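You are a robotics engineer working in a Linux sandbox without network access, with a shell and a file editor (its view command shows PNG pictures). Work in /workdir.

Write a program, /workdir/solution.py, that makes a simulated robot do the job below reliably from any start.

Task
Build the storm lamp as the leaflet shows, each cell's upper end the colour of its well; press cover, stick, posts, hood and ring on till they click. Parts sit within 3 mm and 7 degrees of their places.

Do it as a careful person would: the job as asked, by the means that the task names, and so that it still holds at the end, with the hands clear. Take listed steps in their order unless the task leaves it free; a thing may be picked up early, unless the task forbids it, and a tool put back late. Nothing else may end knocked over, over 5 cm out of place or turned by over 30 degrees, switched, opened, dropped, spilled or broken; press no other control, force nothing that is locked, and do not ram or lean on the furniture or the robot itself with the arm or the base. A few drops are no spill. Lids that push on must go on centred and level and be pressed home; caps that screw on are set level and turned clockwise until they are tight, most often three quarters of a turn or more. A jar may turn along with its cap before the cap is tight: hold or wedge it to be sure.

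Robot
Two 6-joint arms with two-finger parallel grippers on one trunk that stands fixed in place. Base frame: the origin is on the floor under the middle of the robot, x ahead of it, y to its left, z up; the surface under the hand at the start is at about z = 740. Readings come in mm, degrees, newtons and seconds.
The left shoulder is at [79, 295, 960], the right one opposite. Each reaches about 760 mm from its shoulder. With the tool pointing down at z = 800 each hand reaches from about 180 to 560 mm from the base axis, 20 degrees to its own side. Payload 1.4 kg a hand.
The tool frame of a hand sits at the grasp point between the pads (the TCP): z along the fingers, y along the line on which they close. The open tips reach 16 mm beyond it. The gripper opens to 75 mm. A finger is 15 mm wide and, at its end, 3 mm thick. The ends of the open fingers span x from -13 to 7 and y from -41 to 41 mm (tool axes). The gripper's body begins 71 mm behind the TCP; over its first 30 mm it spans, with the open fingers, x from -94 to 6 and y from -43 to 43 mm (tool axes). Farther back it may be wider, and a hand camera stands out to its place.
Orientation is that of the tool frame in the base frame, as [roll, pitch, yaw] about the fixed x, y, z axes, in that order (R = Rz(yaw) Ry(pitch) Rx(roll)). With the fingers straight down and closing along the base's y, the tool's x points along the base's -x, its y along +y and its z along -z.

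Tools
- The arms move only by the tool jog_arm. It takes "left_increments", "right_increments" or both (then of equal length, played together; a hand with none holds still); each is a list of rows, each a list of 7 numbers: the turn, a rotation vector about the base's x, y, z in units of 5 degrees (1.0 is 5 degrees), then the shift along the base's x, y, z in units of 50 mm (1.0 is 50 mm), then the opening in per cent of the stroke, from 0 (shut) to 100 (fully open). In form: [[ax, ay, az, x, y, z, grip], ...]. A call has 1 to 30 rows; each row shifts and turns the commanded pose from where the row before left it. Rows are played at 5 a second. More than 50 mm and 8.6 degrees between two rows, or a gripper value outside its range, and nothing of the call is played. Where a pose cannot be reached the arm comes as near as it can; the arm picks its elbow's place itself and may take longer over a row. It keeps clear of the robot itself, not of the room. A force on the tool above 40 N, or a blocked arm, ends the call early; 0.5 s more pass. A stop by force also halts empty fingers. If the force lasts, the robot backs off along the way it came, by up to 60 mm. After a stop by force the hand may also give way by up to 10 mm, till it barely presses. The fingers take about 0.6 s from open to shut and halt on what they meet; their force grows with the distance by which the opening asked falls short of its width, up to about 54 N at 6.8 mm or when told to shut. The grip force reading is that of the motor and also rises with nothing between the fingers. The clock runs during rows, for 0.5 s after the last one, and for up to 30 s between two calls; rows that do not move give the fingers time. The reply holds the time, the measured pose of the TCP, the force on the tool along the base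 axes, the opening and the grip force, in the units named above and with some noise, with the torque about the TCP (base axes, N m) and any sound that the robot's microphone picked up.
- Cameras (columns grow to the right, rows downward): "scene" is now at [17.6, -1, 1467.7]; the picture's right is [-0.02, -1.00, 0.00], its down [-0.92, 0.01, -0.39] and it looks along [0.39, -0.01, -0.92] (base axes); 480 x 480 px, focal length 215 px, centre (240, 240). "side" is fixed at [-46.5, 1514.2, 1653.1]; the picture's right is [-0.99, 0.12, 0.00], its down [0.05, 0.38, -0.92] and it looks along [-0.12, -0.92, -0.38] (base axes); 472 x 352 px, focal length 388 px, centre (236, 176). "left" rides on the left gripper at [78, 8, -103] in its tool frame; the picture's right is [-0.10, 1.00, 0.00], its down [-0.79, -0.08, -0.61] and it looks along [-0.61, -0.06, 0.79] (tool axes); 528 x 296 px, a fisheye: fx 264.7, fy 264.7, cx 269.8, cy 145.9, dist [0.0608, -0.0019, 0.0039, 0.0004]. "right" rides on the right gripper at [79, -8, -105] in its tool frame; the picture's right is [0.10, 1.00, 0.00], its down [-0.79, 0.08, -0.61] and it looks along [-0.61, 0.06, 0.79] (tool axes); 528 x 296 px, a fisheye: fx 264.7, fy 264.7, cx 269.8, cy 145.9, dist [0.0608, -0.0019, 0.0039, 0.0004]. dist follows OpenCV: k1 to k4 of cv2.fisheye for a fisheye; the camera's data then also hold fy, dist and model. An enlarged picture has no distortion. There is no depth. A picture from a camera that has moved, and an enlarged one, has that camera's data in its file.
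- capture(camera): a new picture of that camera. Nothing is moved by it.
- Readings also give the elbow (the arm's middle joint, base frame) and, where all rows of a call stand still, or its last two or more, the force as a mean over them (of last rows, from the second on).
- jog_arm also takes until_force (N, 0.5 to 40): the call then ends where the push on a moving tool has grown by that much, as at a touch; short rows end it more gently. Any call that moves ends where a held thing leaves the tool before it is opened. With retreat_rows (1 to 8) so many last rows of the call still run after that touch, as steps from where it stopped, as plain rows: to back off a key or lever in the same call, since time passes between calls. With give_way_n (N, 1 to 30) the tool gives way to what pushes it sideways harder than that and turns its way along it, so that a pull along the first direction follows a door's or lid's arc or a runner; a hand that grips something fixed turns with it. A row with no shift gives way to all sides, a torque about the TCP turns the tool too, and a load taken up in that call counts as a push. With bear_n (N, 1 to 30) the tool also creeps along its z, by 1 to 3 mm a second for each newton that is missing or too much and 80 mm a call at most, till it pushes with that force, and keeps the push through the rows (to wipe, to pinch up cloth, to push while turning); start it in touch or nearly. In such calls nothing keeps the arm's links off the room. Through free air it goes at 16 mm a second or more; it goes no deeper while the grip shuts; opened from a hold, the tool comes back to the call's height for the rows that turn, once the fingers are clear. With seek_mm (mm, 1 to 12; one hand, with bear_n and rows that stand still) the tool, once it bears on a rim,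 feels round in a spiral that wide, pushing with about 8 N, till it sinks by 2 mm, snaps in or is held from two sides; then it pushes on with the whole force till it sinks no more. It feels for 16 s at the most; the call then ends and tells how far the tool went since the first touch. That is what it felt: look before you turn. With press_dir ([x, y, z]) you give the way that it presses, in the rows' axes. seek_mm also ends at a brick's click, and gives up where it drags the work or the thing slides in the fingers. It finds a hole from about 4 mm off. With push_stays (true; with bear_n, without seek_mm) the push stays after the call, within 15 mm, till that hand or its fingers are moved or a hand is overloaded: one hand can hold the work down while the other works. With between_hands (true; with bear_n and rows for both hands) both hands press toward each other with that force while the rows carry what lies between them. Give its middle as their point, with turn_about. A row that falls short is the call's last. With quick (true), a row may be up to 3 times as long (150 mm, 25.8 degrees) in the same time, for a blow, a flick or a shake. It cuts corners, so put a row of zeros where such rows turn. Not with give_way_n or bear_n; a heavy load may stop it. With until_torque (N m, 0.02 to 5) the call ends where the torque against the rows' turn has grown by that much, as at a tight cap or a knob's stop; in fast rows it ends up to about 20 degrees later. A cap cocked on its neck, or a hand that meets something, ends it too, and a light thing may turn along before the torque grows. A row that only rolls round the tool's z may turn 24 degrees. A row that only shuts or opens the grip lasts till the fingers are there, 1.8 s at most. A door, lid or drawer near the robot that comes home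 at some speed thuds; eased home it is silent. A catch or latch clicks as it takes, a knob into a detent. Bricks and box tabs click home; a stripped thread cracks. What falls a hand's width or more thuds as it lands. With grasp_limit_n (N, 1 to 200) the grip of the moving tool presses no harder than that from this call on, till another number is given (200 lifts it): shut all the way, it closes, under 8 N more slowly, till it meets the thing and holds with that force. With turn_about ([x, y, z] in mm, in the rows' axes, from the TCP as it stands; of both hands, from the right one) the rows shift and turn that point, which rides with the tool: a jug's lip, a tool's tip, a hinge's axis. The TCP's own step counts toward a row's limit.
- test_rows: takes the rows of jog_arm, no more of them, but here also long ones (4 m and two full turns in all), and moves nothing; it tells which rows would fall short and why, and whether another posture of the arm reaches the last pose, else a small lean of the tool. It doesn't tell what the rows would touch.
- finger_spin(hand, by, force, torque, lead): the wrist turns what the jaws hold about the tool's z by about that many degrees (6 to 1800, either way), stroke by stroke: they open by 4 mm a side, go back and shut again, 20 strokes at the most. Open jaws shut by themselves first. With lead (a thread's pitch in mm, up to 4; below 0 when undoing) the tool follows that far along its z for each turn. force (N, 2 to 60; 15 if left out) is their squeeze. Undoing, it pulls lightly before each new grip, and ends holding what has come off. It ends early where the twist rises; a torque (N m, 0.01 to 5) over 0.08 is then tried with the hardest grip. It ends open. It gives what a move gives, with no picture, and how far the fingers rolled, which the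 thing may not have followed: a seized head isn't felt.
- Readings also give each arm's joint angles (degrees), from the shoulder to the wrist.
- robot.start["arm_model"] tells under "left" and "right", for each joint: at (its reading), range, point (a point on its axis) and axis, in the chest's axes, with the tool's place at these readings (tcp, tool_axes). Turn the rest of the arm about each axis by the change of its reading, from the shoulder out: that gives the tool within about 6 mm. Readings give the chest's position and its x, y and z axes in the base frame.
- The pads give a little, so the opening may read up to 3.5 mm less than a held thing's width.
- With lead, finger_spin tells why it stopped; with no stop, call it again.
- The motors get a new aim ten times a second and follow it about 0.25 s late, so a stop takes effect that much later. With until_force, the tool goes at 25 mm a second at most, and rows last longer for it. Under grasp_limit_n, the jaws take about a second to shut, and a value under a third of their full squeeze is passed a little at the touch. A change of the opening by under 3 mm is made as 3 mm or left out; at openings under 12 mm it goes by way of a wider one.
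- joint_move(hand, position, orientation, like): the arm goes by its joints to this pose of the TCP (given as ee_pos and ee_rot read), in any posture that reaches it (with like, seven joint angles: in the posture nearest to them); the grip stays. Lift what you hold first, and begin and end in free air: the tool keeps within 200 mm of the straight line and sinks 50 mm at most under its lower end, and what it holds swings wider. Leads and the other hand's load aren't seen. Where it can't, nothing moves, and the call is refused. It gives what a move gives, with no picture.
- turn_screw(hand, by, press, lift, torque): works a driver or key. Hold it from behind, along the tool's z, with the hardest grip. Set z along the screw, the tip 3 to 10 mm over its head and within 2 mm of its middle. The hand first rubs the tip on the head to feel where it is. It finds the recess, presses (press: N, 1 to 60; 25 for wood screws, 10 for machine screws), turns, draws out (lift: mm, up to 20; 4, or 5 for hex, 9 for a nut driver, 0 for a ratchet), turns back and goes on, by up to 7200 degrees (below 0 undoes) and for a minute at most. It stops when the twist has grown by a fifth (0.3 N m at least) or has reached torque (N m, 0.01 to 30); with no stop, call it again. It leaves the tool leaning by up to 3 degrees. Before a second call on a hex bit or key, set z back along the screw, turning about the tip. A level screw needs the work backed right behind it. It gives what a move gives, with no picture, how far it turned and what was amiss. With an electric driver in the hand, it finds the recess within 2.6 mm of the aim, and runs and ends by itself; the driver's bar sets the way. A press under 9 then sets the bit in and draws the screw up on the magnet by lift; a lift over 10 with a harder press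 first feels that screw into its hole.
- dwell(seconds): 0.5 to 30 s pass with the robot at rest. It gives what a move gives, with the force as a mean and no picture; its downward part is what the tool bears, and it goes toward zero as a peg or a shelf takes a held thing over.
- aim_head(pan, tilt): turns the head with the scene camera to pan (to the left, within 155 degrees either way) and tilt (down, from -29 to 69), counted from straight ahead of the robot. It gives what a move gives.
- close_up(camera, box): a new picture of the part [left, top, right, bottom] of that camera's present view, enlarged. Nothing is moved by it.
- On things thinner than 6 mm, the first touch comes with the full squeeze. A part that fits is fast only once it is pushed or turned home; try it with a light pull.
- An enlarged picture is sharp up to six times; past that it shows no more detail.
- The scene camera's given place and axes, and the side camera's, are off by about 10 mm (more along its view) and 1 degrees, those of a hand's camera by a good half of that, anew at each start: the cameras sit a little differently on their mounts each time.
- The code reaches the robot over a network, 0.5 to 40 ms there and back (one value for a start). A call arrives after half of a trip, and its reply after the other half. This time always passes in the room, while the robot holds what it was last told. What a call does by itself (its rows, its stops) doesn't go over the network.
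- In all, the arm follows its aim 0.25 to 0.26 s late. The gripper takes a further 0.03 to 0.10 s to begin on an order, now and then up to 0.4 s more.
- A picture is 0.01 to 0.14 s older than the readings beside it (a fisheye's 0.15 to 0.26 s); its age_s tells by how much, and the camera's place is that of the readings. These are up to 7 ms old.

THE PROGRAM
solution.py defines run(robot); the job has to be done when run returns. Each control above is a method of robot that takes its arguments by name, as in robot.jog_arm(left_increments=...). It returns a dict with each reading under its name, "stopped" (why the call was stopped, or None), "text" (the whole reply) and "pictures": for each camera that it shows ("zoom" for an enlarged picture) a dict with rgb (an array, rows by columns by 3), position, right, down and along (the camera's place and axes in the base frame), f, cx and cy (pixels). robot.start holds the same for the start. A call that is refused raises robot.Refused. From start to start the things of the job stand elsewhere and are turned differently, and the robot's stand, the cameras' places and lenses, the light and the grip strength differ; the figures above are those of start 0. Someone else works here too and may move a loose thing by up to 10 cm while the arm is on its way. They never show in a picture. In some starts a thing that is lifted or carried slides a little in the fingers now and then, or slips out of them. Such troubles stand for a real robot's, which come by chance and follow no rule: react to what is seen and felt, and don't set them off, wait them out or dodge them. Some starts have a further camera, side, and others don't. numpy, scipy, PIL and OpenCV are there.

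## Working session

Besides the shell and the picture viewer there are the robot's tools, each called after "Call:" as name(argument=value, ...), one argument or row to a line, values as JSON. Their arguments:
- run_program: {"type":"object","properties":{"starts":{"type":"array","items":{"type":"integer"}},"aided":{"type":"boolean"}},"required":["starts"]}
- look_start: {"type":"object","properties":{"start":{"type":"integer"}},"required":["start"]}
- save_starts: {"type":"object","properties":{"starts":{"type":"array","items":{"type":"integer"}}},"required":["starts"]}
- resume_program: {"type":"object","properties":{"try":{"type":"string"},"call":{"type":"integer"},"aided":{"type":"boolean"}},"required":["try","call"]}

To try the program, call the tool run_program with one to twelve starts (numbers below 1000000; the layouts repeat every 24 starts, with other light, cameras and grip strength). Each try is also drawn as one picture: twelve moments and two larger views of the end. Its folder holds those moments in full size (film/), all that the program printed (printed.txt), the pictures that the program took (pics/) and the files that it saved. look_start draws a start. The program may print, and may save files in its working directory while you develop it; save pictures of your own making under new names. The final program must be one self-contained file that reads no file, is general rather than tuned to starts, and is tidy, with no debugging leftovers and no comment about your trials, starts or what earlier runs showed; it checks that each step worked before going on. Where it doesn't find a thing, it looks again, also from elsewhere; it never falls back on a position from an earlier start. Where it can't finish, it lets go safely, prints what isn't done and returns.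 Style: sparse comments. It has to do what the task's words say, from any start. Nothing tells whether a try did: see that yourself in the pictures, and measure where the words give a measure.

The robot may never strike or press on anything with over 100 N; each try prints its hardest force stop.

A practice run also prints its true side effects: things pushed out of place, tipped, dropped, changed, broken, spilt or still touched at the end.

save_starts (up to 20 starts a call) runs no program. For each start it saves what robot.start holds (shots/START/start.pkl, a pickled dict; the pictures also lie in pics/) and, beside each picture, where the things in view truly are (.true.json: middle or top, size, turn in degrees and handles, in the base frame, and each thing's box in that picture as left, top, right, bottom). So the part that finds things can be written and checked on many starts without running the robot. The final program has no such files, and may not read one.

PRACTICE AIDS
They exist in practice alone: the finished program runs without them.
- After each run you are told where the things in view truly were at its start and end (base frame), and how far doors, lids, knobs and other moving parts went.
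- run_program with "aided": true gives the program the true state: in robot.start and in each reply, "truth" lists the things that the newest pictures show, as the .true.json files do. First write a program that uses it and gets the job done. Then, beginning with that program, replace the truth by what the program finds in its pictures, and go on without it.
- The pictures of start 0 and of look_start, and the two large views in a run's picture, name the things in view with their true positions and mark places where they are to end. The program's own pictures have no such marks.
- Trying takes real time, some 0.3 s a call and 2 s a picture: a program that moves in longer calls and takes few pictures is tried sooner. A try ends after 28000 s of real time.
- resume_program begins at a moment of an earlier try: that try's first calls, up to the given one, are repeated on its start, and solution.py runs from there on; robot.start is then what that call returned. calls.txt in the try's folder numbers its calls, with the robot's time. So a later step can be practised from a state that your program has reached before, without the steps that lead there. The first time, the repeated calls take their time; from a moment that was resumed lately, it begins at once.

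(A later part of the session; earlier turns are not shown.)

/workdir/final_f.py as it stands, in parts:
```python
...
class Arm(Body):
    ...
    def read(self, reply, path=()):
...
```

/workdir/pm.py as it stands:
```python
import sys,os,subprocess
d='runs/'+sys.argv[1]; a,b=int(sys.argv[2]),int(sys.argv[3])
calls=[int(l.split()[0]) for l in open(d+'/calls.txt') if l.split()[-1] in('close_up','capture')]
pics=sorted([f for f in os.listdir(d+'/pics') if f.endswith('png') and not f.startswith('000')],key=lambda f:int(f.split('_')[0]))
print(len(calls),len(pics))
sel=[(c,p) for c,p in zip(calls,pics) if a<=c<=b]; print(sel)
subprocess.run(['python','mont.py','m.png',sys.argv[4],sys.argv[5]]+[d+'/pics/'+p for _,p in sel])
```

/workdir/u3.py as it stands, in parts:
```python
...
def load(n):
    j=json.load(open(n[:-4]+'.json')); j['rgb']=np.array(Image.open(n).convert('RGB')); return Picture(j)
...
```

View /workdir/runs/062_start110/film.png

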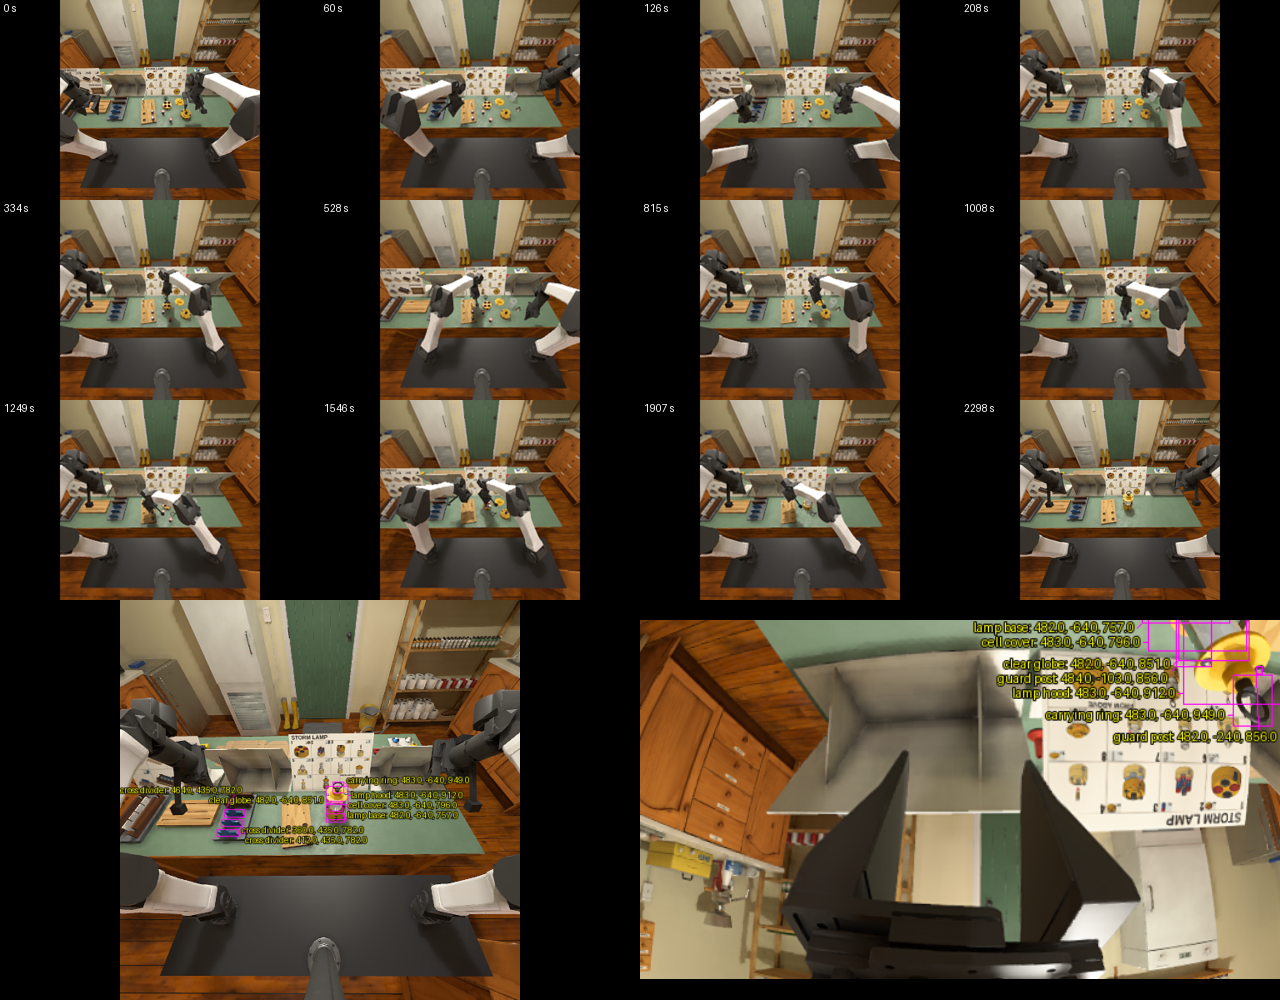

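View /workdir/runs/062_start121/film.png

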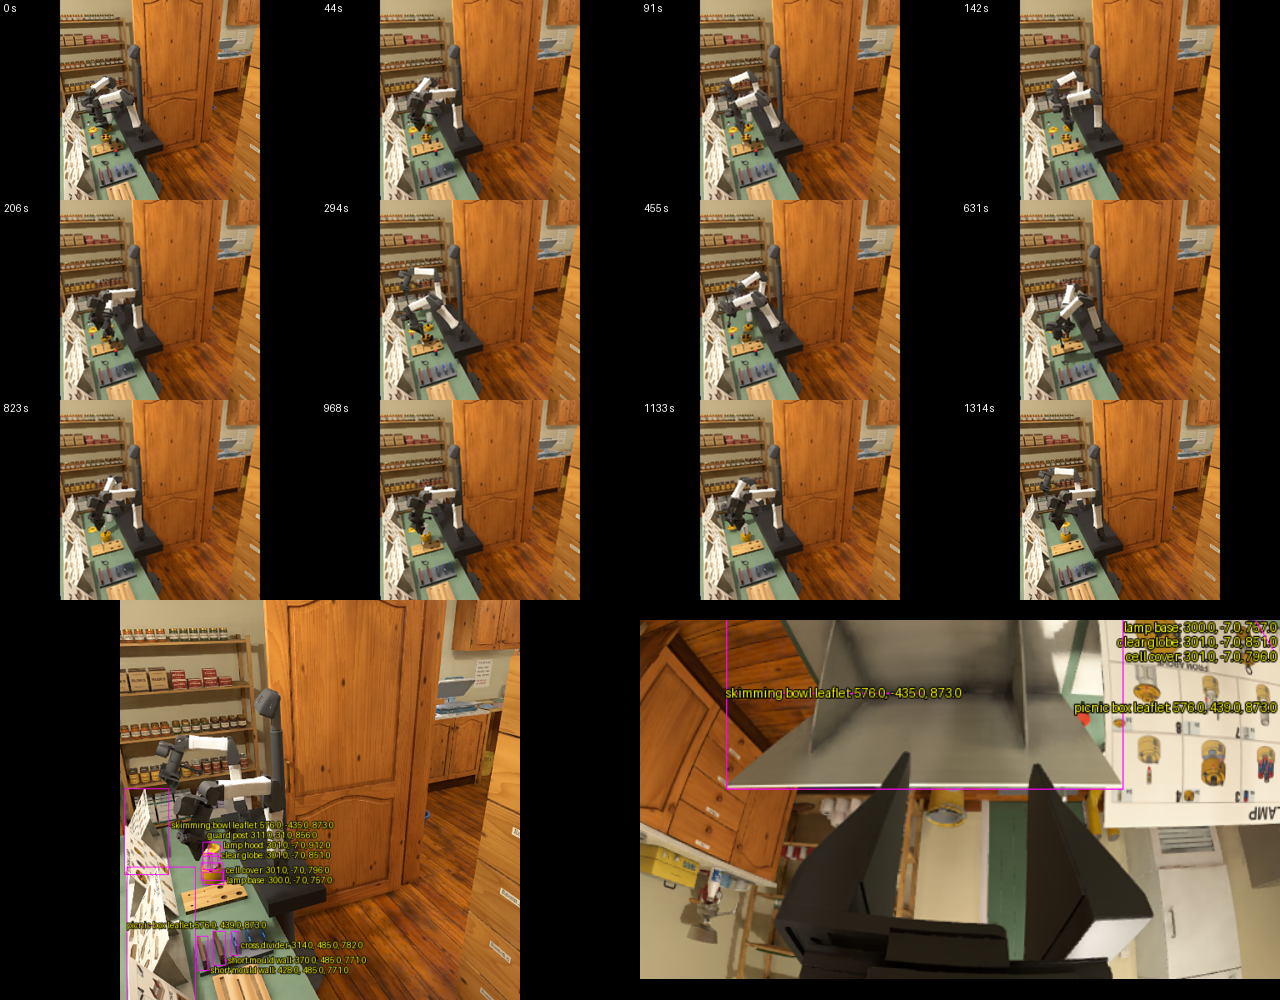

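```bash
cd /workdir && python - <<'E'
import os,json,numpy as np
d='runs/062_start110'
L=[l.split() for l in open(d+'/calls.txt')]
calls=[(int(l[0]),float(l[1]),l[-1]) for l in L if l[-1] in('close_up','capture')]
pics=sorted([f for f in os.listdir(d+'/pics') if f.endswith('png') and not f.startswith('000')],key=lambda f:int(f.split('_')[0]))
print(len(calls),len(pics))
print(open(d+'/pics/'+pics[5][:-3]+'json').read()[:600])
for (c,t,k),p in list(zip(calls,pics))[:215]:
    j=json.load(open(d+'/pics/'+p[:-3]+'json'))
    P=np.array(j['position']);a=np.array(j['along'])
    s=(765-P[2])/a[2]
    print(c,int(t),p[:-4],P.round().astype(int),(P+s*a)[:2].round().astype(int),end=' | ')
E
```

```text
448 448
{"position": [242.9, -224.2, 1086.9], "right": [-0.1157, 0.9932, 0.0119], "down": [0.8322, 0.0904, 0.547], "along": [0.5423, 0.0732, -0.837], "f": 562.3, "cx": -132.6, "cy": 357.0, "age_s": 0.235}
2 2 002_left [ 198  450 1113] [463 431] | 3 2 003_right [ 254 -220 1067] [ 486 -192] | 5 4 005_zoom [ 198  450 1113] [463 431] | 7 6 008_zoom [ 254 -220 1067] [ 486 -192] | 10 8 011_zoom [ 243 -224 1087] [ 451 -196] | 11 13 012_zoom [ 243 -224 1087] [ 451 -196] | 12 19 014_zoom [ 243 -224 1087] [ 452 -196] | 13 24 016_zoom [ 243 -224 1087] [ 452 -196] | 16 34 021_zoom [ 277 -189 1071] [243 -81] | 19 41 025_zoom [ 342 -214 1058] [ 319 -104] | 24 55 031_zoom [ 248  240 1049] [369 141] | 27 63 035_zoom [ 375  163 1072] [324 -36] | 30 72 039_zoom [ 408  358 1066] [333 188] | 31 78 040_zoom [ 408  358 1066] [333 188] | 34 85 045_zoom [ 442  249 1064] [290  66] | 37 94 049_zoom [ 225 -462 1057] [ 328 -390] | 40 103 053_zoom [ 315 -378 1066] [ 293 -218] | 43 111 057_zoom [ 260  452 1041] [253 311] | 44 116 058_zoom [ 260  452 1041] [254 311] | 45 121 060_zoom [ 260  452 1041] [254 311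] | 48 128 064_zoom [ 261 -502 1121] [ 299 -406] | 49 134 065_zoom [ 261 -502 1121] [ 299 -406] | 52 142 070_zoom [ 369 -239 1032] [307  13] | 55 145 073_zoom [ 362 -311 1046] [ 346 -160] | 58 149 076_zoom [ 312 -397 1052] [ 305 -302] | 61 153 080_zoom [ 404 -194 1073] [ 355 -123] | 67 164 087_zoom [ 374  268 1014] [275  50] | 70 168 090_zoom [ 384  156 1055] [336  69] | 75 185 097_right [446 -50 848] [652 -50] | 76 185 098_zoom [446 -50 848] [652 -50] | 81 193 103_zoom [445 -46 832] [612 -45] | 83 195 106_zoom [444 -45 810] [557 -46] | 89 207 113_zoom [ 412 -177  993] [ 580 -214] | 92 214 116_zoom [433 -98 944] [714  -5] | 97 225 122_zoom [454 102 961] [ 415 -119] | 102 237 128_zoom [391  -3 882] [736 163] | 107 249 134_zoom [417  55 881] [760 -73] | 112 261 139_zoom [ 496 -138  956] [470 -70] | 117 273 145_zoom [503 138 886] [581 -88] | 122 283 151_zoom [ 366 -150 1007] [ 478 -230] | 125 289 154_zoom [ 444 -108  938] [ 502 -175] | 130 300 160_zoom [451  86 896] [ 542 -138] | 135 311 165_zoom [436 -30 934] [ 507 -114] | 140 321 171_zoom [362 124 999] [498 -57] | 145 334 177_zoom [394 -41 974] [717 -70] | 150 344 182_zoom [361  74 918] [1087   32] | 155 354 188_zoom [ 551 -240  901] [672 321] | 158 357 191_zoom [ 456 -336  999] [533 -95] | 163 369 196_zoom [ 337  201 1018] [437 185] | 164 372 197_zoom [ 337  201 1018] [437 185] | 167 379 201_zoom [ 305 -401  948] [ 544 -182] | 172 391 206_zoom [ 464 -252  970] [ 436 -177] | 178 405 213_zoom [ 317 -142  854] [  956 -1114] | 184 419 220_zoom [ 560 -370  928] [ 509 -174] | 187 423 223_zoom [355 236 998] [661 209] | 190 429 226_zoom [ 494 -464  993] [ 518 -266] | 195 440 231_zoom [ 373 -257 1016] [398 -74] | 200 452 237_zoom [198 235 997] [280 190] | 203 458 240_zoom [ 358 -415 1027] [ 508 -310] | 206 465 243_zoom [ 370 -411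 1021] [ 470 -340] | 210 473 248_zoom [ 500 -148  887] [ 578 -369] | 213 478 251_zoom [ 372 -164 1002] [ 408 -260] | 216 484 254_zoom [ 319  343 1054] [361 245] | 221 495 259_zoom [343 255 980] [364 108] | 227 508 266_zoom [468  10 879] [205 448] | 230 515 269_zoom [ 246 -310  992] [ 376 -287] | 233 521 272_zoom [ 235 -285 1046] [ 319 -346] | 236 528 276_zoom [373  34 958] [635  68] | 241 541 281_zoom [ 435 -112  945] [741  88] | 246 552 286_zoom [377  20 878] [683  60] | 249 555 289_zoom [279  35 948] [586 110] | 254 568 295_zoom [ 443 -154  943] [529 107] | 259 578 300_zoom [434 156 902] [ 514 -159] | 264 590 306_zoom [ 573 -259  881] [ 493 -101] | 267 595 309_zoom [ 375 -356 1005] [ 358 -174] | 268 598 310_zoom [ 375 -356 1005] [ 358 -174] | 271 605 313_zoom [ 432 -110  990] [357  79] | 276 618 318_zoom [380  94 962] [651  50] | 281 628 324_zoom [ 552 -222  871] [609 213] | 286 638 329_zoom [246 119 999] [337 121] | 287 642 330_zoom [247 119 999] [337 122] | 290 648 333_zoom [366 249 964] [494 321] | 293 653 336_zoom [257 156 836] [660 301] | 298 663 342_zoom [246 -60 992] [364 -79] | 301 670 345_zoom [ 306 -272  977] [ 431 -216] | 304 678 348_zoom [329 213 996] [575 150] | 307 684 351_zoom [398 266 975] [646 347] | 310 687 354_zoom [382 236 942] [648 219] | 313 689 357_zoom [380 228 948] [645 191] | 316 695 361_left [347 389 860] [-35440   7372] | 317 695 362_zoom [347 389 860] [-35440   7372] | 322 707 367_zoom [279 324 950] [544 526] | 325 713 370_zoom [407 283 945] [574 515] | 328 717 373_zoom [413 265 890] [600 258] | 331 721 376_zoom [378 272 878] [607 373] | 334 725 379_zoom [400 346 979] [623 351] | 337 730 382_zoom [ 276  293 1033] [452 200] | 338 733 383_zoom [ 276  293 1033] [452 200] | 343 743 389_zoom [311 138 956] [472 -28] | 348 755 394_zoom [224 100 885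] [495 201] | 353 766 399_zoom [367  99 990] [548 159] | 358 779 405_zoom [ 457 -144  983] [458  51] | 363 791 410_zoom [ 359 -104  883] [ 941 -397] | 366 797 413_zoom [ 307   63 1016] [376 119] | 369 804 416_zoom [ 226  227 1002] [336 127] | 374 814 422_zoom [ 340 -149  978] [569 -74] | 377 819 425_zoom [ 389 -138  942] [616   5] | 383 832 431_zoom [ 331 -142  875] [ 1410 -1123] | 389 845 437_zoom [364 -92 892] [773  -4] | 392 850 440_zoom [ 219 -173 1013] [ 285 -240] | 395 856 443_zoom [ 184 -262 1044] [ 281 -263] | 396 858 444_zoom [ 184 -262 1044] [ 281 -263] | 397 860 446_zoom [ 184 -262 1044] [ 281 -263] | 400 866 449_zoom [ 337 -386  976] [ 692 -396] | 403 874 452_zoom [ 449 -257  945] [ 514 -115] | 408 885 457_zoom [448   7 880] [ 977 -802] | 413 897 462_zoom [ 538 -352  929] [ 518 -121] | 416 900 465_zoom [ 400 -394 1044] [ 391 -260] | 419 907 469_zoom [ 434 -460 1046] [ 468 -366] | 422 915 472_zoom [ 214 -311  985] [ 333 -289] | 425 921 475_zoom [294 364 980] [525 495] | 428 926 478_zoom [364 352 979] [567 435] | 431 930 481_zoom [340 244 886] [768 381] | 434 933 484_zoom [342 234 889] [776 320] | 437 936 487_zoom [278 242 959] [568 378] | 440 943 490_zoom [375 312 960] [413 413] | 443 950 493_zoom [301 426 889] [550 252] | 446 953 497_zoom [222 453 986] [451 307] | 449 960 500_zoom [338 -37 993] [573 -67] | 454 974 505_zoom [497 134 934] [477 -47] | 459 985 510_zoom [ 531 -189  870] [870 232] | 464 997 515_zoom [564 250 868] [538  56] | 469 1008 521_zoom [ 231  -18 1029] [376 -36] | 470 1010 522_zoom [ 231  -19 1029] [376 -36] | 471 1014 523_zoom [ 231  -19 1029] [376 -36] | 474 1020 526_zoom [ 295  -87 1008] [ 404 -116] | 477 1024 529_zoom [214 -44 932] [ 521 -117] | 482 1033 534_zoom [378 138 989] [621 -34] | 485 1040 537_zoom [ 311 -286  986] [ 414 -335] |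 490 1052 542_zoom [ 415 -198  966] [ 563 -341] | 493 1059 545_zoom [548  57 854] [  395 -1624] | 498 1069 551_zoom [ 373 -354  900] [ 764 -337] | 501 1073 554_zoom [ 254 -394  956] [ 497 -239] | 504 1081 557_zoom [ 323 -470 1014] [ 387 -359] | 507 1085 560_zoom [ 260 -354  937] [ 570 -230] | 510 1090 563_zoom [ 503 -213  939] [ 862 -637] | 513 1094 566_zoom [ 291 -236 1045] [ 421 -264] | 517 1103 570_zoom [ 352 -313 1041] [ 529 -315] | 518 1105 571_zoom [ 352 -313 1041] [ 529 -315] | 519 1109 572_zoom [ 352 -313 1041] [ 529 -315] | 522 1116 575_zoom [ 446 -116  905] [ 665 -147] | 527 1126 581_zoom [423  21 912] [592 111] | 532 1137 586_zoom [382  35 839] [2191 -801] | 537 1147 591_zoom [418  80 869] [899  75] | 542 1158 596_zoom [ 498 -204  936] [549  63] | 547 1169 601_zoom [453 123 896] [ 485 -140] | 552 1185 607_right [460 -72 853] [673 -41] | 553 1185 608_zoom [460 -73 853] [673 -41] | 558 1193 613_zoom [461 -68 833] [626 -44] | 560 1196 615_zoom [460 -65 811] [571 -49] | 566 1207 621_zoom [457 -68 843] [636 -43] | 567 1207 622_zoom [457 -68 842] [636 -43] | 571 1221 626_zoom [ 430 -239  874] [391 -92] | 578 1235 633_zoom [ 430 -241  876] [391 -91] | 581 1242 636_right [332  -1 910] [483 164] | 582 1242 637_zoom [332  -1 910] [483 164] | 585 1247 640_zoom [331   1 888] [459 141] | 588 1251 644_zoom [332   2 872] [445 125] | 592 1259 648_zoom [331   1 904] [474 157] | 597 1269 653_zoom [ 415 -104  916] [613  20] | 598 1269 654_zoom [ 415 -104  916] [613  20] | 599 1270 655_zoom [458 218 939] [ 661 -254] | 601 1272 657_zoom [ 414 -103  916] [611  26] | 602 1272 658_zoom [458 218 939] [ 662 -256] | 604 1275 660_zoom [ 414 -102  900] [590  11] | 605 1275 661_zoom [459 218 940] [ 663 -258] | 608 1279 664_zoom [ 414 -101  900] [593  11] | 609 1279 665_zoom [459 218 940] [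 665 -260] | 611 1282 667_zoom [ 414 -100  893] [582   7] | 612 1282 668_zoom [459 217 940] [ 666 -262] | 615 1288 671_zoom [ 412 -100  882] [555  -8] | 616 1289 672_zoom [459 217 940] [ 667 -265] | 618 1292 674_zoom [ 410 -106  870] [544 -15] | 619 1292 675_zoom [460 217 941] [ 668 -266] | 622 1298 678_zoom [ 409 -106  905] [589  16] | 623 1298 679_zoom [460 217 941] [ 669 -268] | 628 1307 684_right [298  -9 929] [377 146] | 629 1307 685_zoom [298  -9 929] [377 146] | 632 1311 688_zoom [304 -12 908] [375 125] | 635 1316 692_zoom [300  -8 889] [361 111] | 645 1338 702_zoom [ 265  257 1003] [380 242] | 648 1343 705_zoom [311 150 982] [389 133] | 653 1353 710_zoom [ 243 -110  878] [444  13] | 656 1358 713_right [300  -3 930] [378 147] | 657 1358 714_zoom [300  -3 930] [378 147] | 661 1364 718_zoom [300 -10 906] [366 119] | 666 1372 723_zoom [300  -9 889] [359 107] | 669 1378 726_zoom [300 -10 922] [374 136] | 674 1390 732_zoom [371 -90 933] [548 -74] | 675 1390 733_zoom [371 -90 933] [548 -74] | 676 1391 734_zoom [418 196 895] [ 512 -604] | 678 1393 736_zoom [372 -91 931] [550 -73] | 679 1393 737_zoom [418 196 895] [ 513 -607] | 681 1396 739_zoom [370 -90 916] [530 -77] | 682 1396 740_zoom [418 196 895] [ 514 -610] | 688 1405 746_zoom [371 -91 916] [532 -78] | 689 1405 747_zoom [419 196 896] [ 515 -617] | 694 1413 752_zoom [371 -90 916] [534 -76] | 695 1413 753_zoom [419 196 896] [ 516 -619] | 697 1416 755_zoom [371 -88 905] [522 -77] | 698 1416 756_zoom [419 196 896] [ 516 -620] | 700 1420 758_zoom [370 -88 884] [499 -78] | 701 1421 759_zoom [419 196 896] [ 516 -620] | 704 1426 762_zoom [371 -88 920] [539 -75] | 705 1427 763_zoom [419 196 896] [ 517 -622] | 
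```

```bash
cd /workdir && python pm.py 062_start110 70 135 4 0.6 >/dev/null; cp m.png m1.png; python pm.py 062_start110 540 592 4 0.6 >/dev/null; cp m.png m2.png; cat src/i_find.py; cat src/j_job.py
```

```text
# ---------------------------------------------------------------- finding the parts

SPOTS = np.array([(x, y) for y in (-120, 40, 200, -280, 360, -440) for x in (390, 230, 550)], float)
SHIFTS = (0, 0), (-50, 70), (60, -70)


def patch(spot, half=80, height=TABLE + 20):
    return np.array([[spot[0] + x, spot[1] + y, height] for x in (-half, 0, half) for y in (-half, 0, half)])


def overlap(kind, T, other):
    balls = part_balls(kind, T)
    return (distances(np.vstack([balls[:, :3], apply(T, SHAPES[kind].middle)]), bulk(other))).min() < 0


class Finder(Eyes):
    """The search for the parts on the table."""

    def looker(self, point, swap):
        """Choose an empty hand to look at a point, and take the other one out of its way."""
        central = abs(point[1]) < 200
        arm = self.arms[int(point[1] < 0) ^ bool(swap and central)]
        arm = arm if arm.load is None else self.other(arm)
        if central and abs(self.other(arm).place()[1, 3]) < 250:
            self.park(self.other(arm))
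        return arm

    def explore(self, spots, swap=False):
        """Visit spots of the table in turn; yields an enlarged picture of each."""
        spots = list(map(tuple, spots))
        while spots:
            first = spots[0]
            arm = self.looker(first, swap)
            self.view(arm, patch(first), 300)
            for spot in list(spots):
                eye = arm.camera.place()[:3, 3]
                if spot == first or (norm(eye[:2] - spot) < eye[2] - TABLE
                                     and self.visible(arm, arm.place()[None], patch(spot))[0] > 0.85):
                    spots.remove(spot)
                    yield spot, self.picture(arm, [*spot, TABLE + 20], 150)

    def over_board(self, point):
        return any(distances(np.array([*point[:2], TABLE + 5]), bulk(board)) < 0 for board in self.get("board"))

    def sockets(self, kind):
        """Where the board can hold a part upright."""
        return [apply(board.place(), [x, y, z]) for board in self.get("board") for x, y, r, z in HOLES
                if 0 < r - SHAPES[kind].radius < 1.5]

    def floor(self, kind, point, lying=False):
        """The height at which a part rests at a point. On the board's top there are only parts that have fallen."""
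        if kind == "board" or not self.over_board(point):
            return TABLE
        top = None if self.area is None and not lying else TABLE + 18
        return next((p[2] for p in self.sockets(kind) if not lying and norm(p[:2] - point[:2]) < 12), top)

    def sightings(self, pic, spot, kind, rest, others, span=1):
        """The likeliest places near a spot for a part that rests in this way: (merit, sight, pose on the table)."""
        shape, camera, lying = SHAPES[kind], pic.arm.camera, lies(kind, rest)
        middle, eye = apply(rest, shape.middle), camera.place()[:3, 3]
        turns = {"board": range(0, 360, 10) if self.attempt > 1 else (-10, 0, 10), "base": (0, 22, 45, 67)}
        yaws = range(0, 360, 24) if lying else turns.get(kind, (0,))

        def stood(point, yaw):
            return at(*point[:2], self.floor(kind, point, lying) or TABLE, yaw) @ rest

        def slide(point, yaws, reach):
            guesses = [inv(camera.place()) @ stood(point, yaw) for yaw in yaws]
            if Edges(pic, shape, guesses[0], others, 12).share < 0.45:
                return 0, point, 0
            score, T = search(pic, shape, guesses, reach, others)[0]
            T = camera.place() @ T
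            ray = apply(T, shape.middle) - eye
            height = apply(stood(point, 0), shape.middle)[2]
            return score, eye + ray * (height - eye[2]) / ray[2] - middle, yaw_of(T @ inv(rest))

        steps = np.arange(-span, span + 1) * 70
        rough, found = [slide(np.add(spot, d), yaws, 42) for d in itertools.product(steps, steps)], []
        rough = sorted([r for r in rough if self.floor(kind, r[1], lying)], key=lambda r: -r[0])[:3]
        held = [slide(p, (0,), 9) for p in self.sockets(kind) if not lying and norm(p[:2] - spot) < 42 + 110 * span]
        flipped = [(score, point, yaw + 180) for score, point, yaw in rough if lying]
        for score, point, yaw in held + rough + flipped:
            axis = stood(point, yaw)[:3, 2]
            if score < 0.04 or any(norm(point[:2] - T[:2, 3]) < 15 and T[:3, 2] @ axis > 0.8 for _, _, T in found):
                continue
            if lying or kind == "board":
                fine = yaw + np.arange(-12, 13, 3)
            else:
                fine = range(0, 360, 6) if kind in KEYED else (0,)
            T = stood(*slide(point, fine, 10)[1:])
            D = inv(camera.place()) @ T
            A, B = adjoint(inv(D)), adjoint(pose(T[:3, :3].T, shape.middle))
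            doubt = A @ camera.doubt() @ A.T + B @ variance([4, 4, 2, 1, 1, 5]) @ B.T
            sight = refine(pic, shape, D, np.linalg.inv(doubt), others)
            share = Edges(pic, shape, sight.T, others).share
            found.append((sight.score * min(1, share / 0.75), sight, T))
        return sorted(found, key=lambda find: -find[0])

    def strays(self, pic, spot, kind, heights):
        """The likeliest poses near a spot for a part that has fallen onto or against something: (merit, pose)."""
        shape, camera = SHAPES[kind], pic.arm.camera
        C, hands, others = camera.place(), self.scenery(camera, *self.parts), self.scenery(camera)
        rests = [pose(turn([0, 0, yaw]) @ turn([tilt, 0, 0])) @ pose(p=-shape.middle)
                 for tilt, count in ((0, 1), (22, 6), (45, 10), (68, 14), (90, 15))
                 for yaw in np.arange(count) * 360 / count]
        rough, found = [], []
        for x, y, z in itertools.product((-70, 0, 70), (-70, 0, 70), heights):
            guesses = [inv(C) @ at(spot[0] + x, spot[1] + y, z + shape.size / 2) @ rest for rest in rests]
            if Edges(pic, shape, guesses[0], hands, 12).share > 0.45:
                rough += search(pic, shape, guesses, 42, hands, 2)
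        twins = [(part.shape, inv(part.place(camera))) for part in self.get(*(CELLS if kind in CELLS else [kind]))]
        for _, T in sorted(rough, key=lambda find: -find[0]):
            line = apply(T, shape.middle)
            if len(found) < 10 and all(twin.cast(S[:3, 3], unit(S[:3, :3] @ line)[None])[1] < 0 for twin, S in twins):
                A = adjoint(pose(T[:3, :3].T @ swing(UP, line), shape.middle))
                sight = Sight(T)
                for share in (1, 0.4):
                    doubt = A @ variance(share * np.array([3, 3, 14, 8, 8, 8])) @ A.T
                    sight = self.match(pic, shape, sight.T, doubt, others) or Sight(T)
                found.append((sight.score * min(1, Edges(pic, shape, sight.T, others).share / 0.6), C @ sight.T))
        return sorted(found, key=lambda find: -find[0])

    def admit(self, pic, kind, merit, sight, T):
        """Take a sighting into the map, unless something better explains that place."""
        rivals = [part for part in self.parts if "board" not in (kind, part.kind) and overlap(kind, T, part)
                  or kind == part.kind and norm(gap(part.T, T)[:3]) < (1000 if kind == "board" else 42)]
        part = next((part for part in rivals if part.kind == kind and abs(gap(part.T, T)[3:]).max() < 10
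                     and norm(gap(part.T, T)[:3]) < 42), None)
        if any(rival.merit > merit for rival in rivals if rival is not part):
            return
        self.parts = [one for one in self.parts if one not in rivals]
        part = part or Body(self.world, kind, None, T, [0] * 6)
        if part not in rivals or part.merit < min(merit, 0.4):
            self.stand(part, T, 20)
        part.merit = max(part.merit, merit)
        self.parts.append(part)
        if merit > 0.4:
            self.take_in(pic, part, sight, merit == part.merit)

    def taken(self, kind, T, part, hollow=()):
        return kind != "board" and any(overlap(kind, T, one) for one in self.parts
                                       if one is not part and one.kind not in ("board", *hollow))

    def stand(self, part, T, spread):
        part.put(None, T, [0] * 6)
        loose = 3 if self.over_board(T[:3, 3]) and part.kind != "board" or lies(part.kind, T) else 0.2
        part.loosen([spread, spread, loose / 2, loose, loose, 6], part.level())

    def scan(self, pic, spot, kinds):
        for group in [kind for kind in kinds if kind == "board"], [kind for kind in kinds if kind != "board"]:
            finds = []
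            for kind in group:
                unsure = [part for part in self.parts if kind == "board" or part.kind != "board"]
                rest, span = LYING[kind] if kind == "ring" else at(), 2 if kind == "board" else 1
                others = self.scenery(pic.arm.camera, *unsure)
                finds += [(kind, *find) for find in self.sightings(pic, spot, kind, rest, others, span)]
            for find in sorted(finds, key=lambda find: -find[1]):
                if find[1] > 0.24:
                    self.admit(pic, *find)
        self.parts = [part for part in self.parts if self.floor(part.kind, part.T[:3, 3], lies(part.kind, part.T))]

    def missing(self):
        return [kind for kind, count in COUNTS.items() if len(self.get(kind)) < count]

    def survey(self):
        """Look for the missing parts, each time from elsewhere and every third time afresh; whether all are found."""
        afresh = self.attempt % 3 == 0
        if afresh:
            self.parts = []
        for arm in self.arms:
            arm.grip(40)
            self.look(arm, apply(arm.place(), -10 * UP), 65, arm)
        for spot, pic in self.explore(SPOTS + SHIFTS[self.attempt % 3], self.attempt % 2):
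            self.scan(pic, spot, COUNTS if afresh else self.missing())
            if not afresh and not self.missing():
                break
        self.say("survey", [(part.kind, round(part.merit, 2)) for part in self.parts])
        for kind, count in COUNTS.items():
            for part in sorted(self.get(kind), key=lambda part: -part.merit):
                if not part.sure and sum(one.sure for one in self.get(kind)) < count:
                    part.sure = part.merit > 0.45 and kind not in ("base", "cover", "ring") or self.inspect(part)
                if not part.sure:
                    self.parts.remove(part)
        return not self.missing()

    def chart(self):
        """Add what stands in the board, and bound the work area."""
        board, = self.get("board")
        self.root, = self.get("base")
        self.area = np.vstack([part_balls(part.kind, part.T)[:, :2] for part in self.parts if part is not board]
                              + [apply(board.T, box((-125, 125), (-65, 65), (0,)))[:, :2]])
        for kind, (x, y, _, z) in zip(("post", "post", "stick"), (HOLES[4], HOLES[5], HOLES[7])):
            self.parts.append(Body(self.world, kind, board, at(x, y, z), [0.5, 0.5, 0.5, 1, 1, 1]))
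            self.parts[-1].attach(None)
        self.leaflet = board.T[1, 3] - 155
        self.furnish()

    def close_looks(self, points, size, steep=2):
        """Yields enlarged pictures of some points of the room, each from another side."""
        middle = np.mean(points, axis=0)
        for attempt in range(4):
            arm = self.looker(middle, attempt % 2)
            if self.view(arm, points, 200 + size, self.random.normal(size=3) if attempt >= steep else None):
                yield self.picture(arm, middle, size + 40)

    def inspect(self, part):
        """Make sure of a loose part from close by, and of which way round it is."""
        shape, T = part.shape, part.place()
        middle, lying = apply(T, shape.middle), lies(part.kind, T)
        rest = LYING[part.kind] if lying else at()
        for pic in self.close_looks(patch(middle, shape.size), shape.size):
            others = self.scenery(pic.arm.camera, part)
            finds = [(*find, kind) for kind in (CELLS if part.kind in CELLS and not lying else [part.kind])
                     for find in self.sightings(pic, middle[:2], kind, rest, others, 0)]
            merit, sight, T, kind = max(finds, key=lambda find: find[0], default=(0, None, None, None))
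            self.say("inspect", part.kind, [round(find[0], 2) for find in finds], kind)
            if merit > 0.27 and kind == part.kind and not self.taken(kind, T, part):
                part.merit = merit
                self.stand(part, T, 10)
                self.take_in(pic, part, sight)
                if part.kind not in MARKS or self.read_marks(pic, part):
                    return True
        return False

    def pin_down(self, part, T):
        """Make sure, from several sides, of a part that rests askew or on something."""
        shape, good, turned = part.shape, 0, part.kind not in ("cover", "hood")
        part.put(None, T, [8] * 6, pose(p=shape.middle))
        middle = apply(T, shape.middle)
        for count, pic in enumerate(self.close_looks(patch(middle, shape.size, middle[2]), shape.size, 1)):
            camera = pic.arm.camera
            if (self.sense(pic, part, 0.22) or 0) > 0.25:
                good += 1
                if not turned:
                    T, others = part.place(camera), self.scenery(camera, part)
                    yaw = max(range(0, 180, 5), key=lambda yaw: search(pic, shape, [T @ at(yaw=yaw)], 1, others)[0][0])
                    part.attach(None, at(yaw=yaw))
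                    part.loosen([0, 0, 0, 0, 0, 4])
                    self.sense(pic, part)
                    turned = part.kind not in MARKS or self.read_marks(pic, part)
            self.say("pin", part.kind, good, part.place()[:3, 3], tilt_of(part.place()))
            if good > 1 and turned or good < count:
                break
        return good > 1 and turned and self.can_rest(part) and not self.taken(part.kind, part.place(), part, BROAD)

    def can_rest(self, part):
        """Whether a part lies over the table, and is borne on all sides of its middle."""
        balls = part_balls(part.kind, part.place())
        room = distances(balls[:, :3], self.obstacles(part)) - balls[:, 3]
        sides = np.array([turn([0, 0, a])[0, :2] for a in range(0, 360, 30)])
        borne = (balls[room < 9, :2] - part.middle()[:2]) @ sides.T
        return (balls[:, 2] - balls[:, 3]).min() > TABLE - 7 and borne.max(0, initial=-99).min() > -10

    def read_marks(self, pic, part):
        """Turn the base or the cover to where its key or arrow shows, and read the wells' colours."""
        camera, (mark, period) = pic.arm.camera, MARKS[part.kind]
        others, scores = self.scenery(camera, part), {}
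        for yaw in range(0, 360, period):
            T = part.place(camera) @ at(yaw=yaw)
            sight = refine(pic, mark, T, [0.3] * 5 + [1], others + [(part.shape, T)], 2)
            scores[yaw] = sight.score
        second, best = sorted(scores, key=scores.get)[-2:]
        self.say("marks", part.kind, {k: round(v, 2) for k, v in scores.items()})
        if scores[best] < max(0.25, scores[second] + 0.15):
< truncated lines 267-421 >
... = arm.posture(line)
        slack = arm.chain.slack(q).min(1)
        cost, ok = np.full(len(poses), np.inf), slack > 4
        if ok.any():
            q, poses = q[ok], poses[ok]
            room = self.clearance(arm, q, obstacles, hand_balls(opening)).min(1)
            cost[ok] = (np.maximum(0, 16 - slack[ok]) / 6) ** 2 + (np.maximum(0, 7 - room) / 3) ** 2
            cost[ok] += (q[:, 0, 5] / 80) ** 2
            cost[ok] += np.where(room < min(-0.5, 2 - self.attempt), np.inf, 0)
            cost[ok] += 8 * hidden_by_robot((poses @ arm.mount)[:, :3, 3], poses[:, :3, 3] - 20 * UP)
            if pressed:
                cost[ok] += [min(6, (norm(np.degrees(arm.chain.rates(one[0])[2, 3:])) / 50) ** 2) for one in q]
        return cost + self.random.exponential(0.01 + 0.7 * self.attempt, len(cost))

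    def carrying(self, arm, part, G, targets, high, pressed):
        """How awkward it is to bring a part in the grasp G down onto each target."""
        tools, mouths = np.array(targets) @ G, np.array(targets)[:, :3, 3] + (SEATS[part.kind][2] + 10) * UP
        costs = self.costs(arm, tools, high * UP, GRIPS[part.kind][0] + 6, self.obstacles(part), pressed)
        return costs + 3 * self.screened((tools @ arm.mount)[:, :3, 3], mouths, part)

    def takes(self, part, T):
        """The ways to take a part that rests at T, best first: cost, arm, grasp."""
        kind, lying, ways = part.kind, lies(part.kind, T), []
        options = side_grasps(kind, T) if lying else [(unusual, G) for unusual, group in grasps(kind) for G in group]
        way, obstacles = rise_of(kind, T) * way_to(kind, T), self.obstacles(part)
        for opening, group in itertools.groupby(options, lambda option: opening_for(kind, T, option[1])):
            unusual, group = zip(*group)
            tools = lifted(T, 5 * lying) @ np.array(group)
            for arm in self.arms:
                sights = np.linspace(apply(T, part.shape.middle), (tools @ arm.mount)[:, :3, 3], 10)[2:]
                screened = distances(sights, obstacles).min(0) < 0
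                costs = unusual + self.costs(arm, tools, way, opening, obstacles) + 4 * screened
                ways += [(cost, arm, G) for cost, G in zip(costs, group) if cost < np.inf]
        return sorted(ways, key=lambda way: way[0])

    def plan(self, part, T, *job):
        """The best way to take a part from T towards one of the job's targets: cost, arm, grasp, which target."""
        kind, best, takes = part.kind, (np.inf, None, None, None), self.takes(part, T)
        if lies(kind, T):
            passed = {arm: self.deliveries(self.other(arm), part, *job) for arm in self.arms}
        tried = set()
        for first, arm, G in takes:
            if first > best[0]:
                break
            if lies(kind, T):
                second, _, which = self.beside(kind, G, passed[arm], 1)[0]
            elif kind in KEYED or (arm, round(G[2, 2], 3), round(G[2, 0], 3)) not in tried:
                tried.add((arm, round(G[2, 2], 3), round(G[2, 0], 3)))
                costs = self.carrying(arm, part, G, *job)
                second, which = costs.min(), costs.argmin()
            else:
                continue
            best = min(best, (first + second, arm, G, which), key=lambda way: way[0])
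        return best

    def deliveries(self, arm, part, *job):
        """The grasps in which an arm can bring a part that it is handed to a target: cost, grasp, which target."""
        ways = []
        for unusual, group in grasps(part.kind, (90, 270)):
            for G in group:
                cost = self.carrying(arm, part, G, *job)
                ways.append((unusual + cost.min(), G, cost.argmin()))
        return sorted([way for way in ways if way[0] < np.inf], key=lambda way: way[0])

    def beside(self, kind, held, deliveries, count):
        """The best few of the deliveries that leave room for a hand that holds the part from the side."""
        giver = hand_at(held, span_of(kind, LYING[kind], held) + 8)
        width, best = GRIPS[kind][0], [(np.inf, None, None)] * count
        for cost, G, which in deliveries:
            if cost < best[-1][0]:
                room = min(apart(hand_at(G, opening), giver, 0) for opening in (width, width + GAP))
                cost += (max(0, 12 - room) / 3) ** 2 if room > 3 else np.inf
                best = sorted(best + [(cost, G, which)], key=lambda way: way[0])[:count]
        return best

    def meetings(self, giver, G):
        """Poses of a held part at which the other hand can take it in the grasp G, best first: cost, pose."""
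        part, taker, side = giver.load, self.other(giver), np.sign(giver.parent.T[1, 3])
        q = self.random.uniform([-80, -50, -30, -115, -60, -100], [10, 40, 55, -20, 60, 100], (40000, 6))
        q[:, 0] *= side
        T = giver.parent.T @ giver.chain.pose(q) @ part.T
        T = T[((T[:, :3, 3] > [230, -150, 850]) & (T[:, :3, 3] < [480, 150, 1100])).all(1)]
        T = T[taker.chain.slack(taker.posture(T @ G)) > 15][:400]
        tools, obstacles = (T @ inv(part.T), T @ G), self.obstacles()
        cost = (self.costs(giver, tools[0], -60 * tools[0][:, :3, 2], giver.span + 10, obstacles)
                + self.costs(taker, tools[1], 70 * T[:, :3, 2], STROKE, obstacles))
        q = giver.posture(tools[0]), taker.posture(tools[1])
        for arm, postures in zip((giver, taker), q):
            cost += (np.maximum(0, 35 - self.clearance(arm, postures, obstacles)) / 10) ** 2
            cost += ((postures[:, 3:5] - [-60, 0]) ** 2).sum(1) / 3000 + (T[:, 2, 3] - TABLE) / 250
        return [(cost[i], T[i]) for i in np.argsort(cost)[:40] if cost[i] < np.inf
                and apart(arm_balls(giver, q[0][i]), arm_balls(taker, q[1][i]), 30) > 0]

    def sites(self, arm, part, T, G):
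        """Free places for a part, upright unless it lies at T, easiest first in the grasp G: cost, pose."""
        radius, rest, obstacles = part.shape.radius, at(z=TABLE), self.obstacles(part)[1:]
        if lies(part.kind, T):
            radius, rest = part.shape.size, rest @ LYING[part.kind] @ at(yaw=np.degrees(np.arctan2(T[2, 0], T[2, 1])))
        points = self.random.uniform(self.area.min(0), self.area.max(0), (8000, 2))
        sides = ConvexHull(self.area).equations
        room = distances(np.c_[points, np.full(len(points), TABLE + 15)], obstacles)
        room = np.minimum(room, 30 - (points @ sides[:, :2].T + sides[:, 2]).max(1)) - radius
        points, tight = points[room > 0], (np.maximum(0, 30 - room[room > 0]) / 7) ** 2
        poses = np.array([at(*point, 0, self.random.uniform(0, 360)) @ rest for point in points]).reshape(-1, 4, 4)
        tight[arm.chain.slack(arm.posture(poses @ G)) < 8] = np.inf
        easy = np.argsort(tight)[:200]
        costs = tight[easy] + self.costs(arm, poses[easy] @ G, 40 * UP, opening_for(part.kind, T, G), obstacles)
        return [(costs[i], poses[easy[i]]) for i in np.argsort(costs)[:15] if costs[i] < np.inf]

    def take_hold(self, arm, part, G):
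        kind, T = part.kind, part.place()
        part.sideways, rise, way = lies(kind, T), rise_of(kind, T), way_to(kind, T)
        width, arm.opening = span_of(kind, T, G), opening_for(kind, T, G)

        def aim(height):
            return pose(p=height * way) @ part.place() @ G

        self.travel(arm, arm.posture(aim(rise)), arm.posture(aim(0)))
        self.check_neighbours(arm, part)
        for height in (rise, rise - 20, 0):
            if height < rise:
                arm.move(aim(height), learn=height > 0)
            part.loosen([1, 1, 0, 0, 0, 1], part.level())
            if not self.sees(arm, part, 18):
                raise Astray(part)
            arm.trim(aim(height), PAD, [1.5, 1.5, 4 if height else 1.2, 1.5, 1.5, 3], 3)
        part.origin = part.place()
        if not self.close_on(arm, part, width):
            raise Astray(part)

    def pick(self, arm, part, G):
        self.take_hold(arm, part, G)
        arm.move(lifted(arm.place(), 36), 4)
        self.check_hold(arm)

    def close_on(self, arm, part, width):
        """Shut the fingers; where they hold the part, it has been drawn to their middle."""
        arm.grip(0, GRIPS[part.kind][2])
        self.say("width", arm.width)
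        if not width - 3.6 < arm.width < width + 3:
            return False
        T = part.place(arm)
        pad = part.shape.middle if endwise(inv(T)) else apply(inv(T), PAD)[2] * UP
        R = T[:3, :3]
        if not endwise(inv(T)) and width != GRIPS["ring"][0]:
            R = swing(T[:3, 2], T[:3, 2] * [1, 0, 1]) @ R
        T = pose(R, apply(T, pad) * [1, 0, 1] - R @ pad)
        part.put(arm, T, [1, 0.5, 1, 1, 2, 2], inv(T) @ pose(p=PAD))
        arm.load, arm.span = part, width
        return True

    def hand_over(self, giver, *job):
        """Pass a part held from the side to the other hand, which takes its top; returns the target that suits."""
        part, taker, width = giver.load, self.other(giver), GRIPS[giver.load.kind][0]
        rise, deliveries = rise_of(part.kind, at()), self.deliveries(taker, part, *job)
        ways = [(first + second, T, G, which) for first, G, which in self.beside(part.kind, inv(part.T), deliveries, 10)
                if G is not None for second, T in self.meetings(giver, G)[:2]]
        for cost, T, G, which in sorted(ways, key=lambda way: way[0])[:5]:
            self.say("plan", "pass", cost, taker.side, np.degrees(np.arccos(-G[2, 2])), T[:3, 3])
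            self.travel(giver, giver.posture(T @ inv(part.T)))
            self.check_hold(giver)
            taker.opening = opening_for(part.kind, at(), G)
            path = self.plan_travel(taker, taker.posture(part.place() @ lifted(G, rise)))
            if path is not None:
                break
        else:
            raise Trouble("the hands cannot meet")
        taker.drive(path)
        try:
            for height in (rise, rise - 25, 0):
                if height < rise:
                    taker.move(part.place() @ lifted(G, height), 4)
                seen = [self.look(eye, part.middle(), part.shape.size + 25, part, self.other(eye), least=0.2)[0]
                        for eye in (giver, taker)]
                if max(score or 0 for score in seen) < 0.22:
                    self.check_hold(giver, [taker])
                taker.trim(part.place() @ lifted(G, height), PAD, [1.5, 1.5, 1.5, 2, 2, 2], 3)
            if not self.close_on(taker, part, width):
                raise Trouble("the %s was not handed over" % part.kind)
        except Trouble:
            taker.grip(width + GAP)
            taker.move(part.place() @ lifted(G, rise), 4)
            raise
        giver.load, part.sideways = None, False
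        giver.grip(giver.span + 8)
        giver.move(giver.place() @ at(z=-55), 4)
        return which

    def sees(self, arm, part, margin):
        score, = self.look(arm, part.middle(), part.shape.size + margin, part)
        return score is not None and score > 0.15

    def check_neighbours(self, arm, part):
        """Someone may have moved a thing into the hand's way."""
        pic = self.picture(arm)
        for one in self.parts:
            if one is not part and one.parent is None and one.kind not in ("board", "post", "stick"):
                edges = Edges(pic, one.shape, one.place(arm.camera), self.scenery(arm.camera, one))
                if norm(one.T[:3, 3] - part.place()[:3, 3]) < 230 and edges.share > 0.6:
                    if (self.sense(pic, one, 0.3) or 0) < 0.18 and not self.sees(arm, one, 30):
                        raise Astray(one)

    def check_hold(self, arm, helpers=()):
        """See how the part sits in the fingers, where it may have slid."""
        part = arm.load
        for spread in (1, 4):
            part.loosen(spread * np.array([1, 0.2, 1.5, 0.5, 3, 2]), in_fingers(part))
            for eye in (arm, *helpers):
                score, = self.look(eye, part.middle(), part.shape.size + 10 * spread, part, least=0.22)
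                if score is not None and score > 0.22:
                    return
        raise Trouble("the %s sits badly in the fingers" % part.kind)

    def release(self, arm, parent):
        part, arm.load = arm.load, None
        part.attach(parent)
        part.loosen([0.7, 0.7, 1, 1, 1, 1])
        arm.grip(arm.span + 10)
        self.back_off(arm, rise_of(part.kind, part.place()) - 5)

    def back_off(self, arm, height):
        for share in (1, 0.6, 0.3):
            try:
                return arm.move(lifted(arm.place(), share * height), 4)
            except Astray:
                raise
            except Trouble:
                continue

    def set_down(self, arm, T):
        part = arm.load

        def aim(height):
            return lifted(T, height) @ inv(part.T)

        self.travel(arm, arm.posture(aim(36)), arm.posture(aim(0)))
        self.check_hold(arm)
        if self.over_board(T[:3, 3]):
            self.look(arm, T[:3, 3], 110, *self.get("board"))
            T = pose(T[:3, :3], min(self.sockets(part.kind), key=lambda p: norm(p - T[:3, 3]), default=T[:3, 3]))
        arm.move(aim(18), 4)
        arm.trim(aim(18), part.T[:3, 3], [0.8, 0.8, 3, 1, 1, 3], 3)
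        arm.move(aim(-2), 3, learn=False)
        self.release(arm, None)
        self.stand(part, T, 3)
        if not self.sees(arm, part, 25):
            raise Astray(part)

    def relay(self, part, judge):
        """Set a part down elsewhere if it is much easier to go on from there."""
        direct, takes = judge(part.place()), self.takes(part, part.place())
        if not takes or direct < takes[0][0] + 9:
            return
        take, arm, G = takes[0]
        ways = [(first / 2 + judge(T), T) for first, T in self.sites(arm, part, part.place(), G)]
        cost, T = min(ways, key=lambda way: way[0], default=(np.inf, None))
        self.say("relay", part.kind, direct, cost, T is not None and T[:3, 3])
        if take + cost < direct - 5:
            part.seat = None
            self.pick(arm, part, G)
            self.set_down(arm, T)

    def put_back(self, arm):
        """Set the held part down on a free place, or into its socket if it would topple."""
        part = arm.load
        self.park(self.other(arm))
        places = [T for _, T in self.sites(arm, part, part.origin if part.sideways else at(), inv(part.T))[:4]]
        for T in [part.origin] * (part.kind in TOPPLES and not lies(part.kind, part.origin)) + places:
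            if self.plan_travel(arm, arm.posture(lifted(T, 36) @ inv(part.T))) is not None:
                return self.set_down(arm, T)
        raise Trouble("no place for the %s" % part.kind)

    def lower(self, arm):
        """Let go of the held part on whatever is below it."""
        for _ in range(15):
            room = self.clearance(arm, arm.q, self.obstacles())
            if room < 3:
                break
            arm.move(lifted(arm.place(), -room), 4)
        self.release(arm, None)
```

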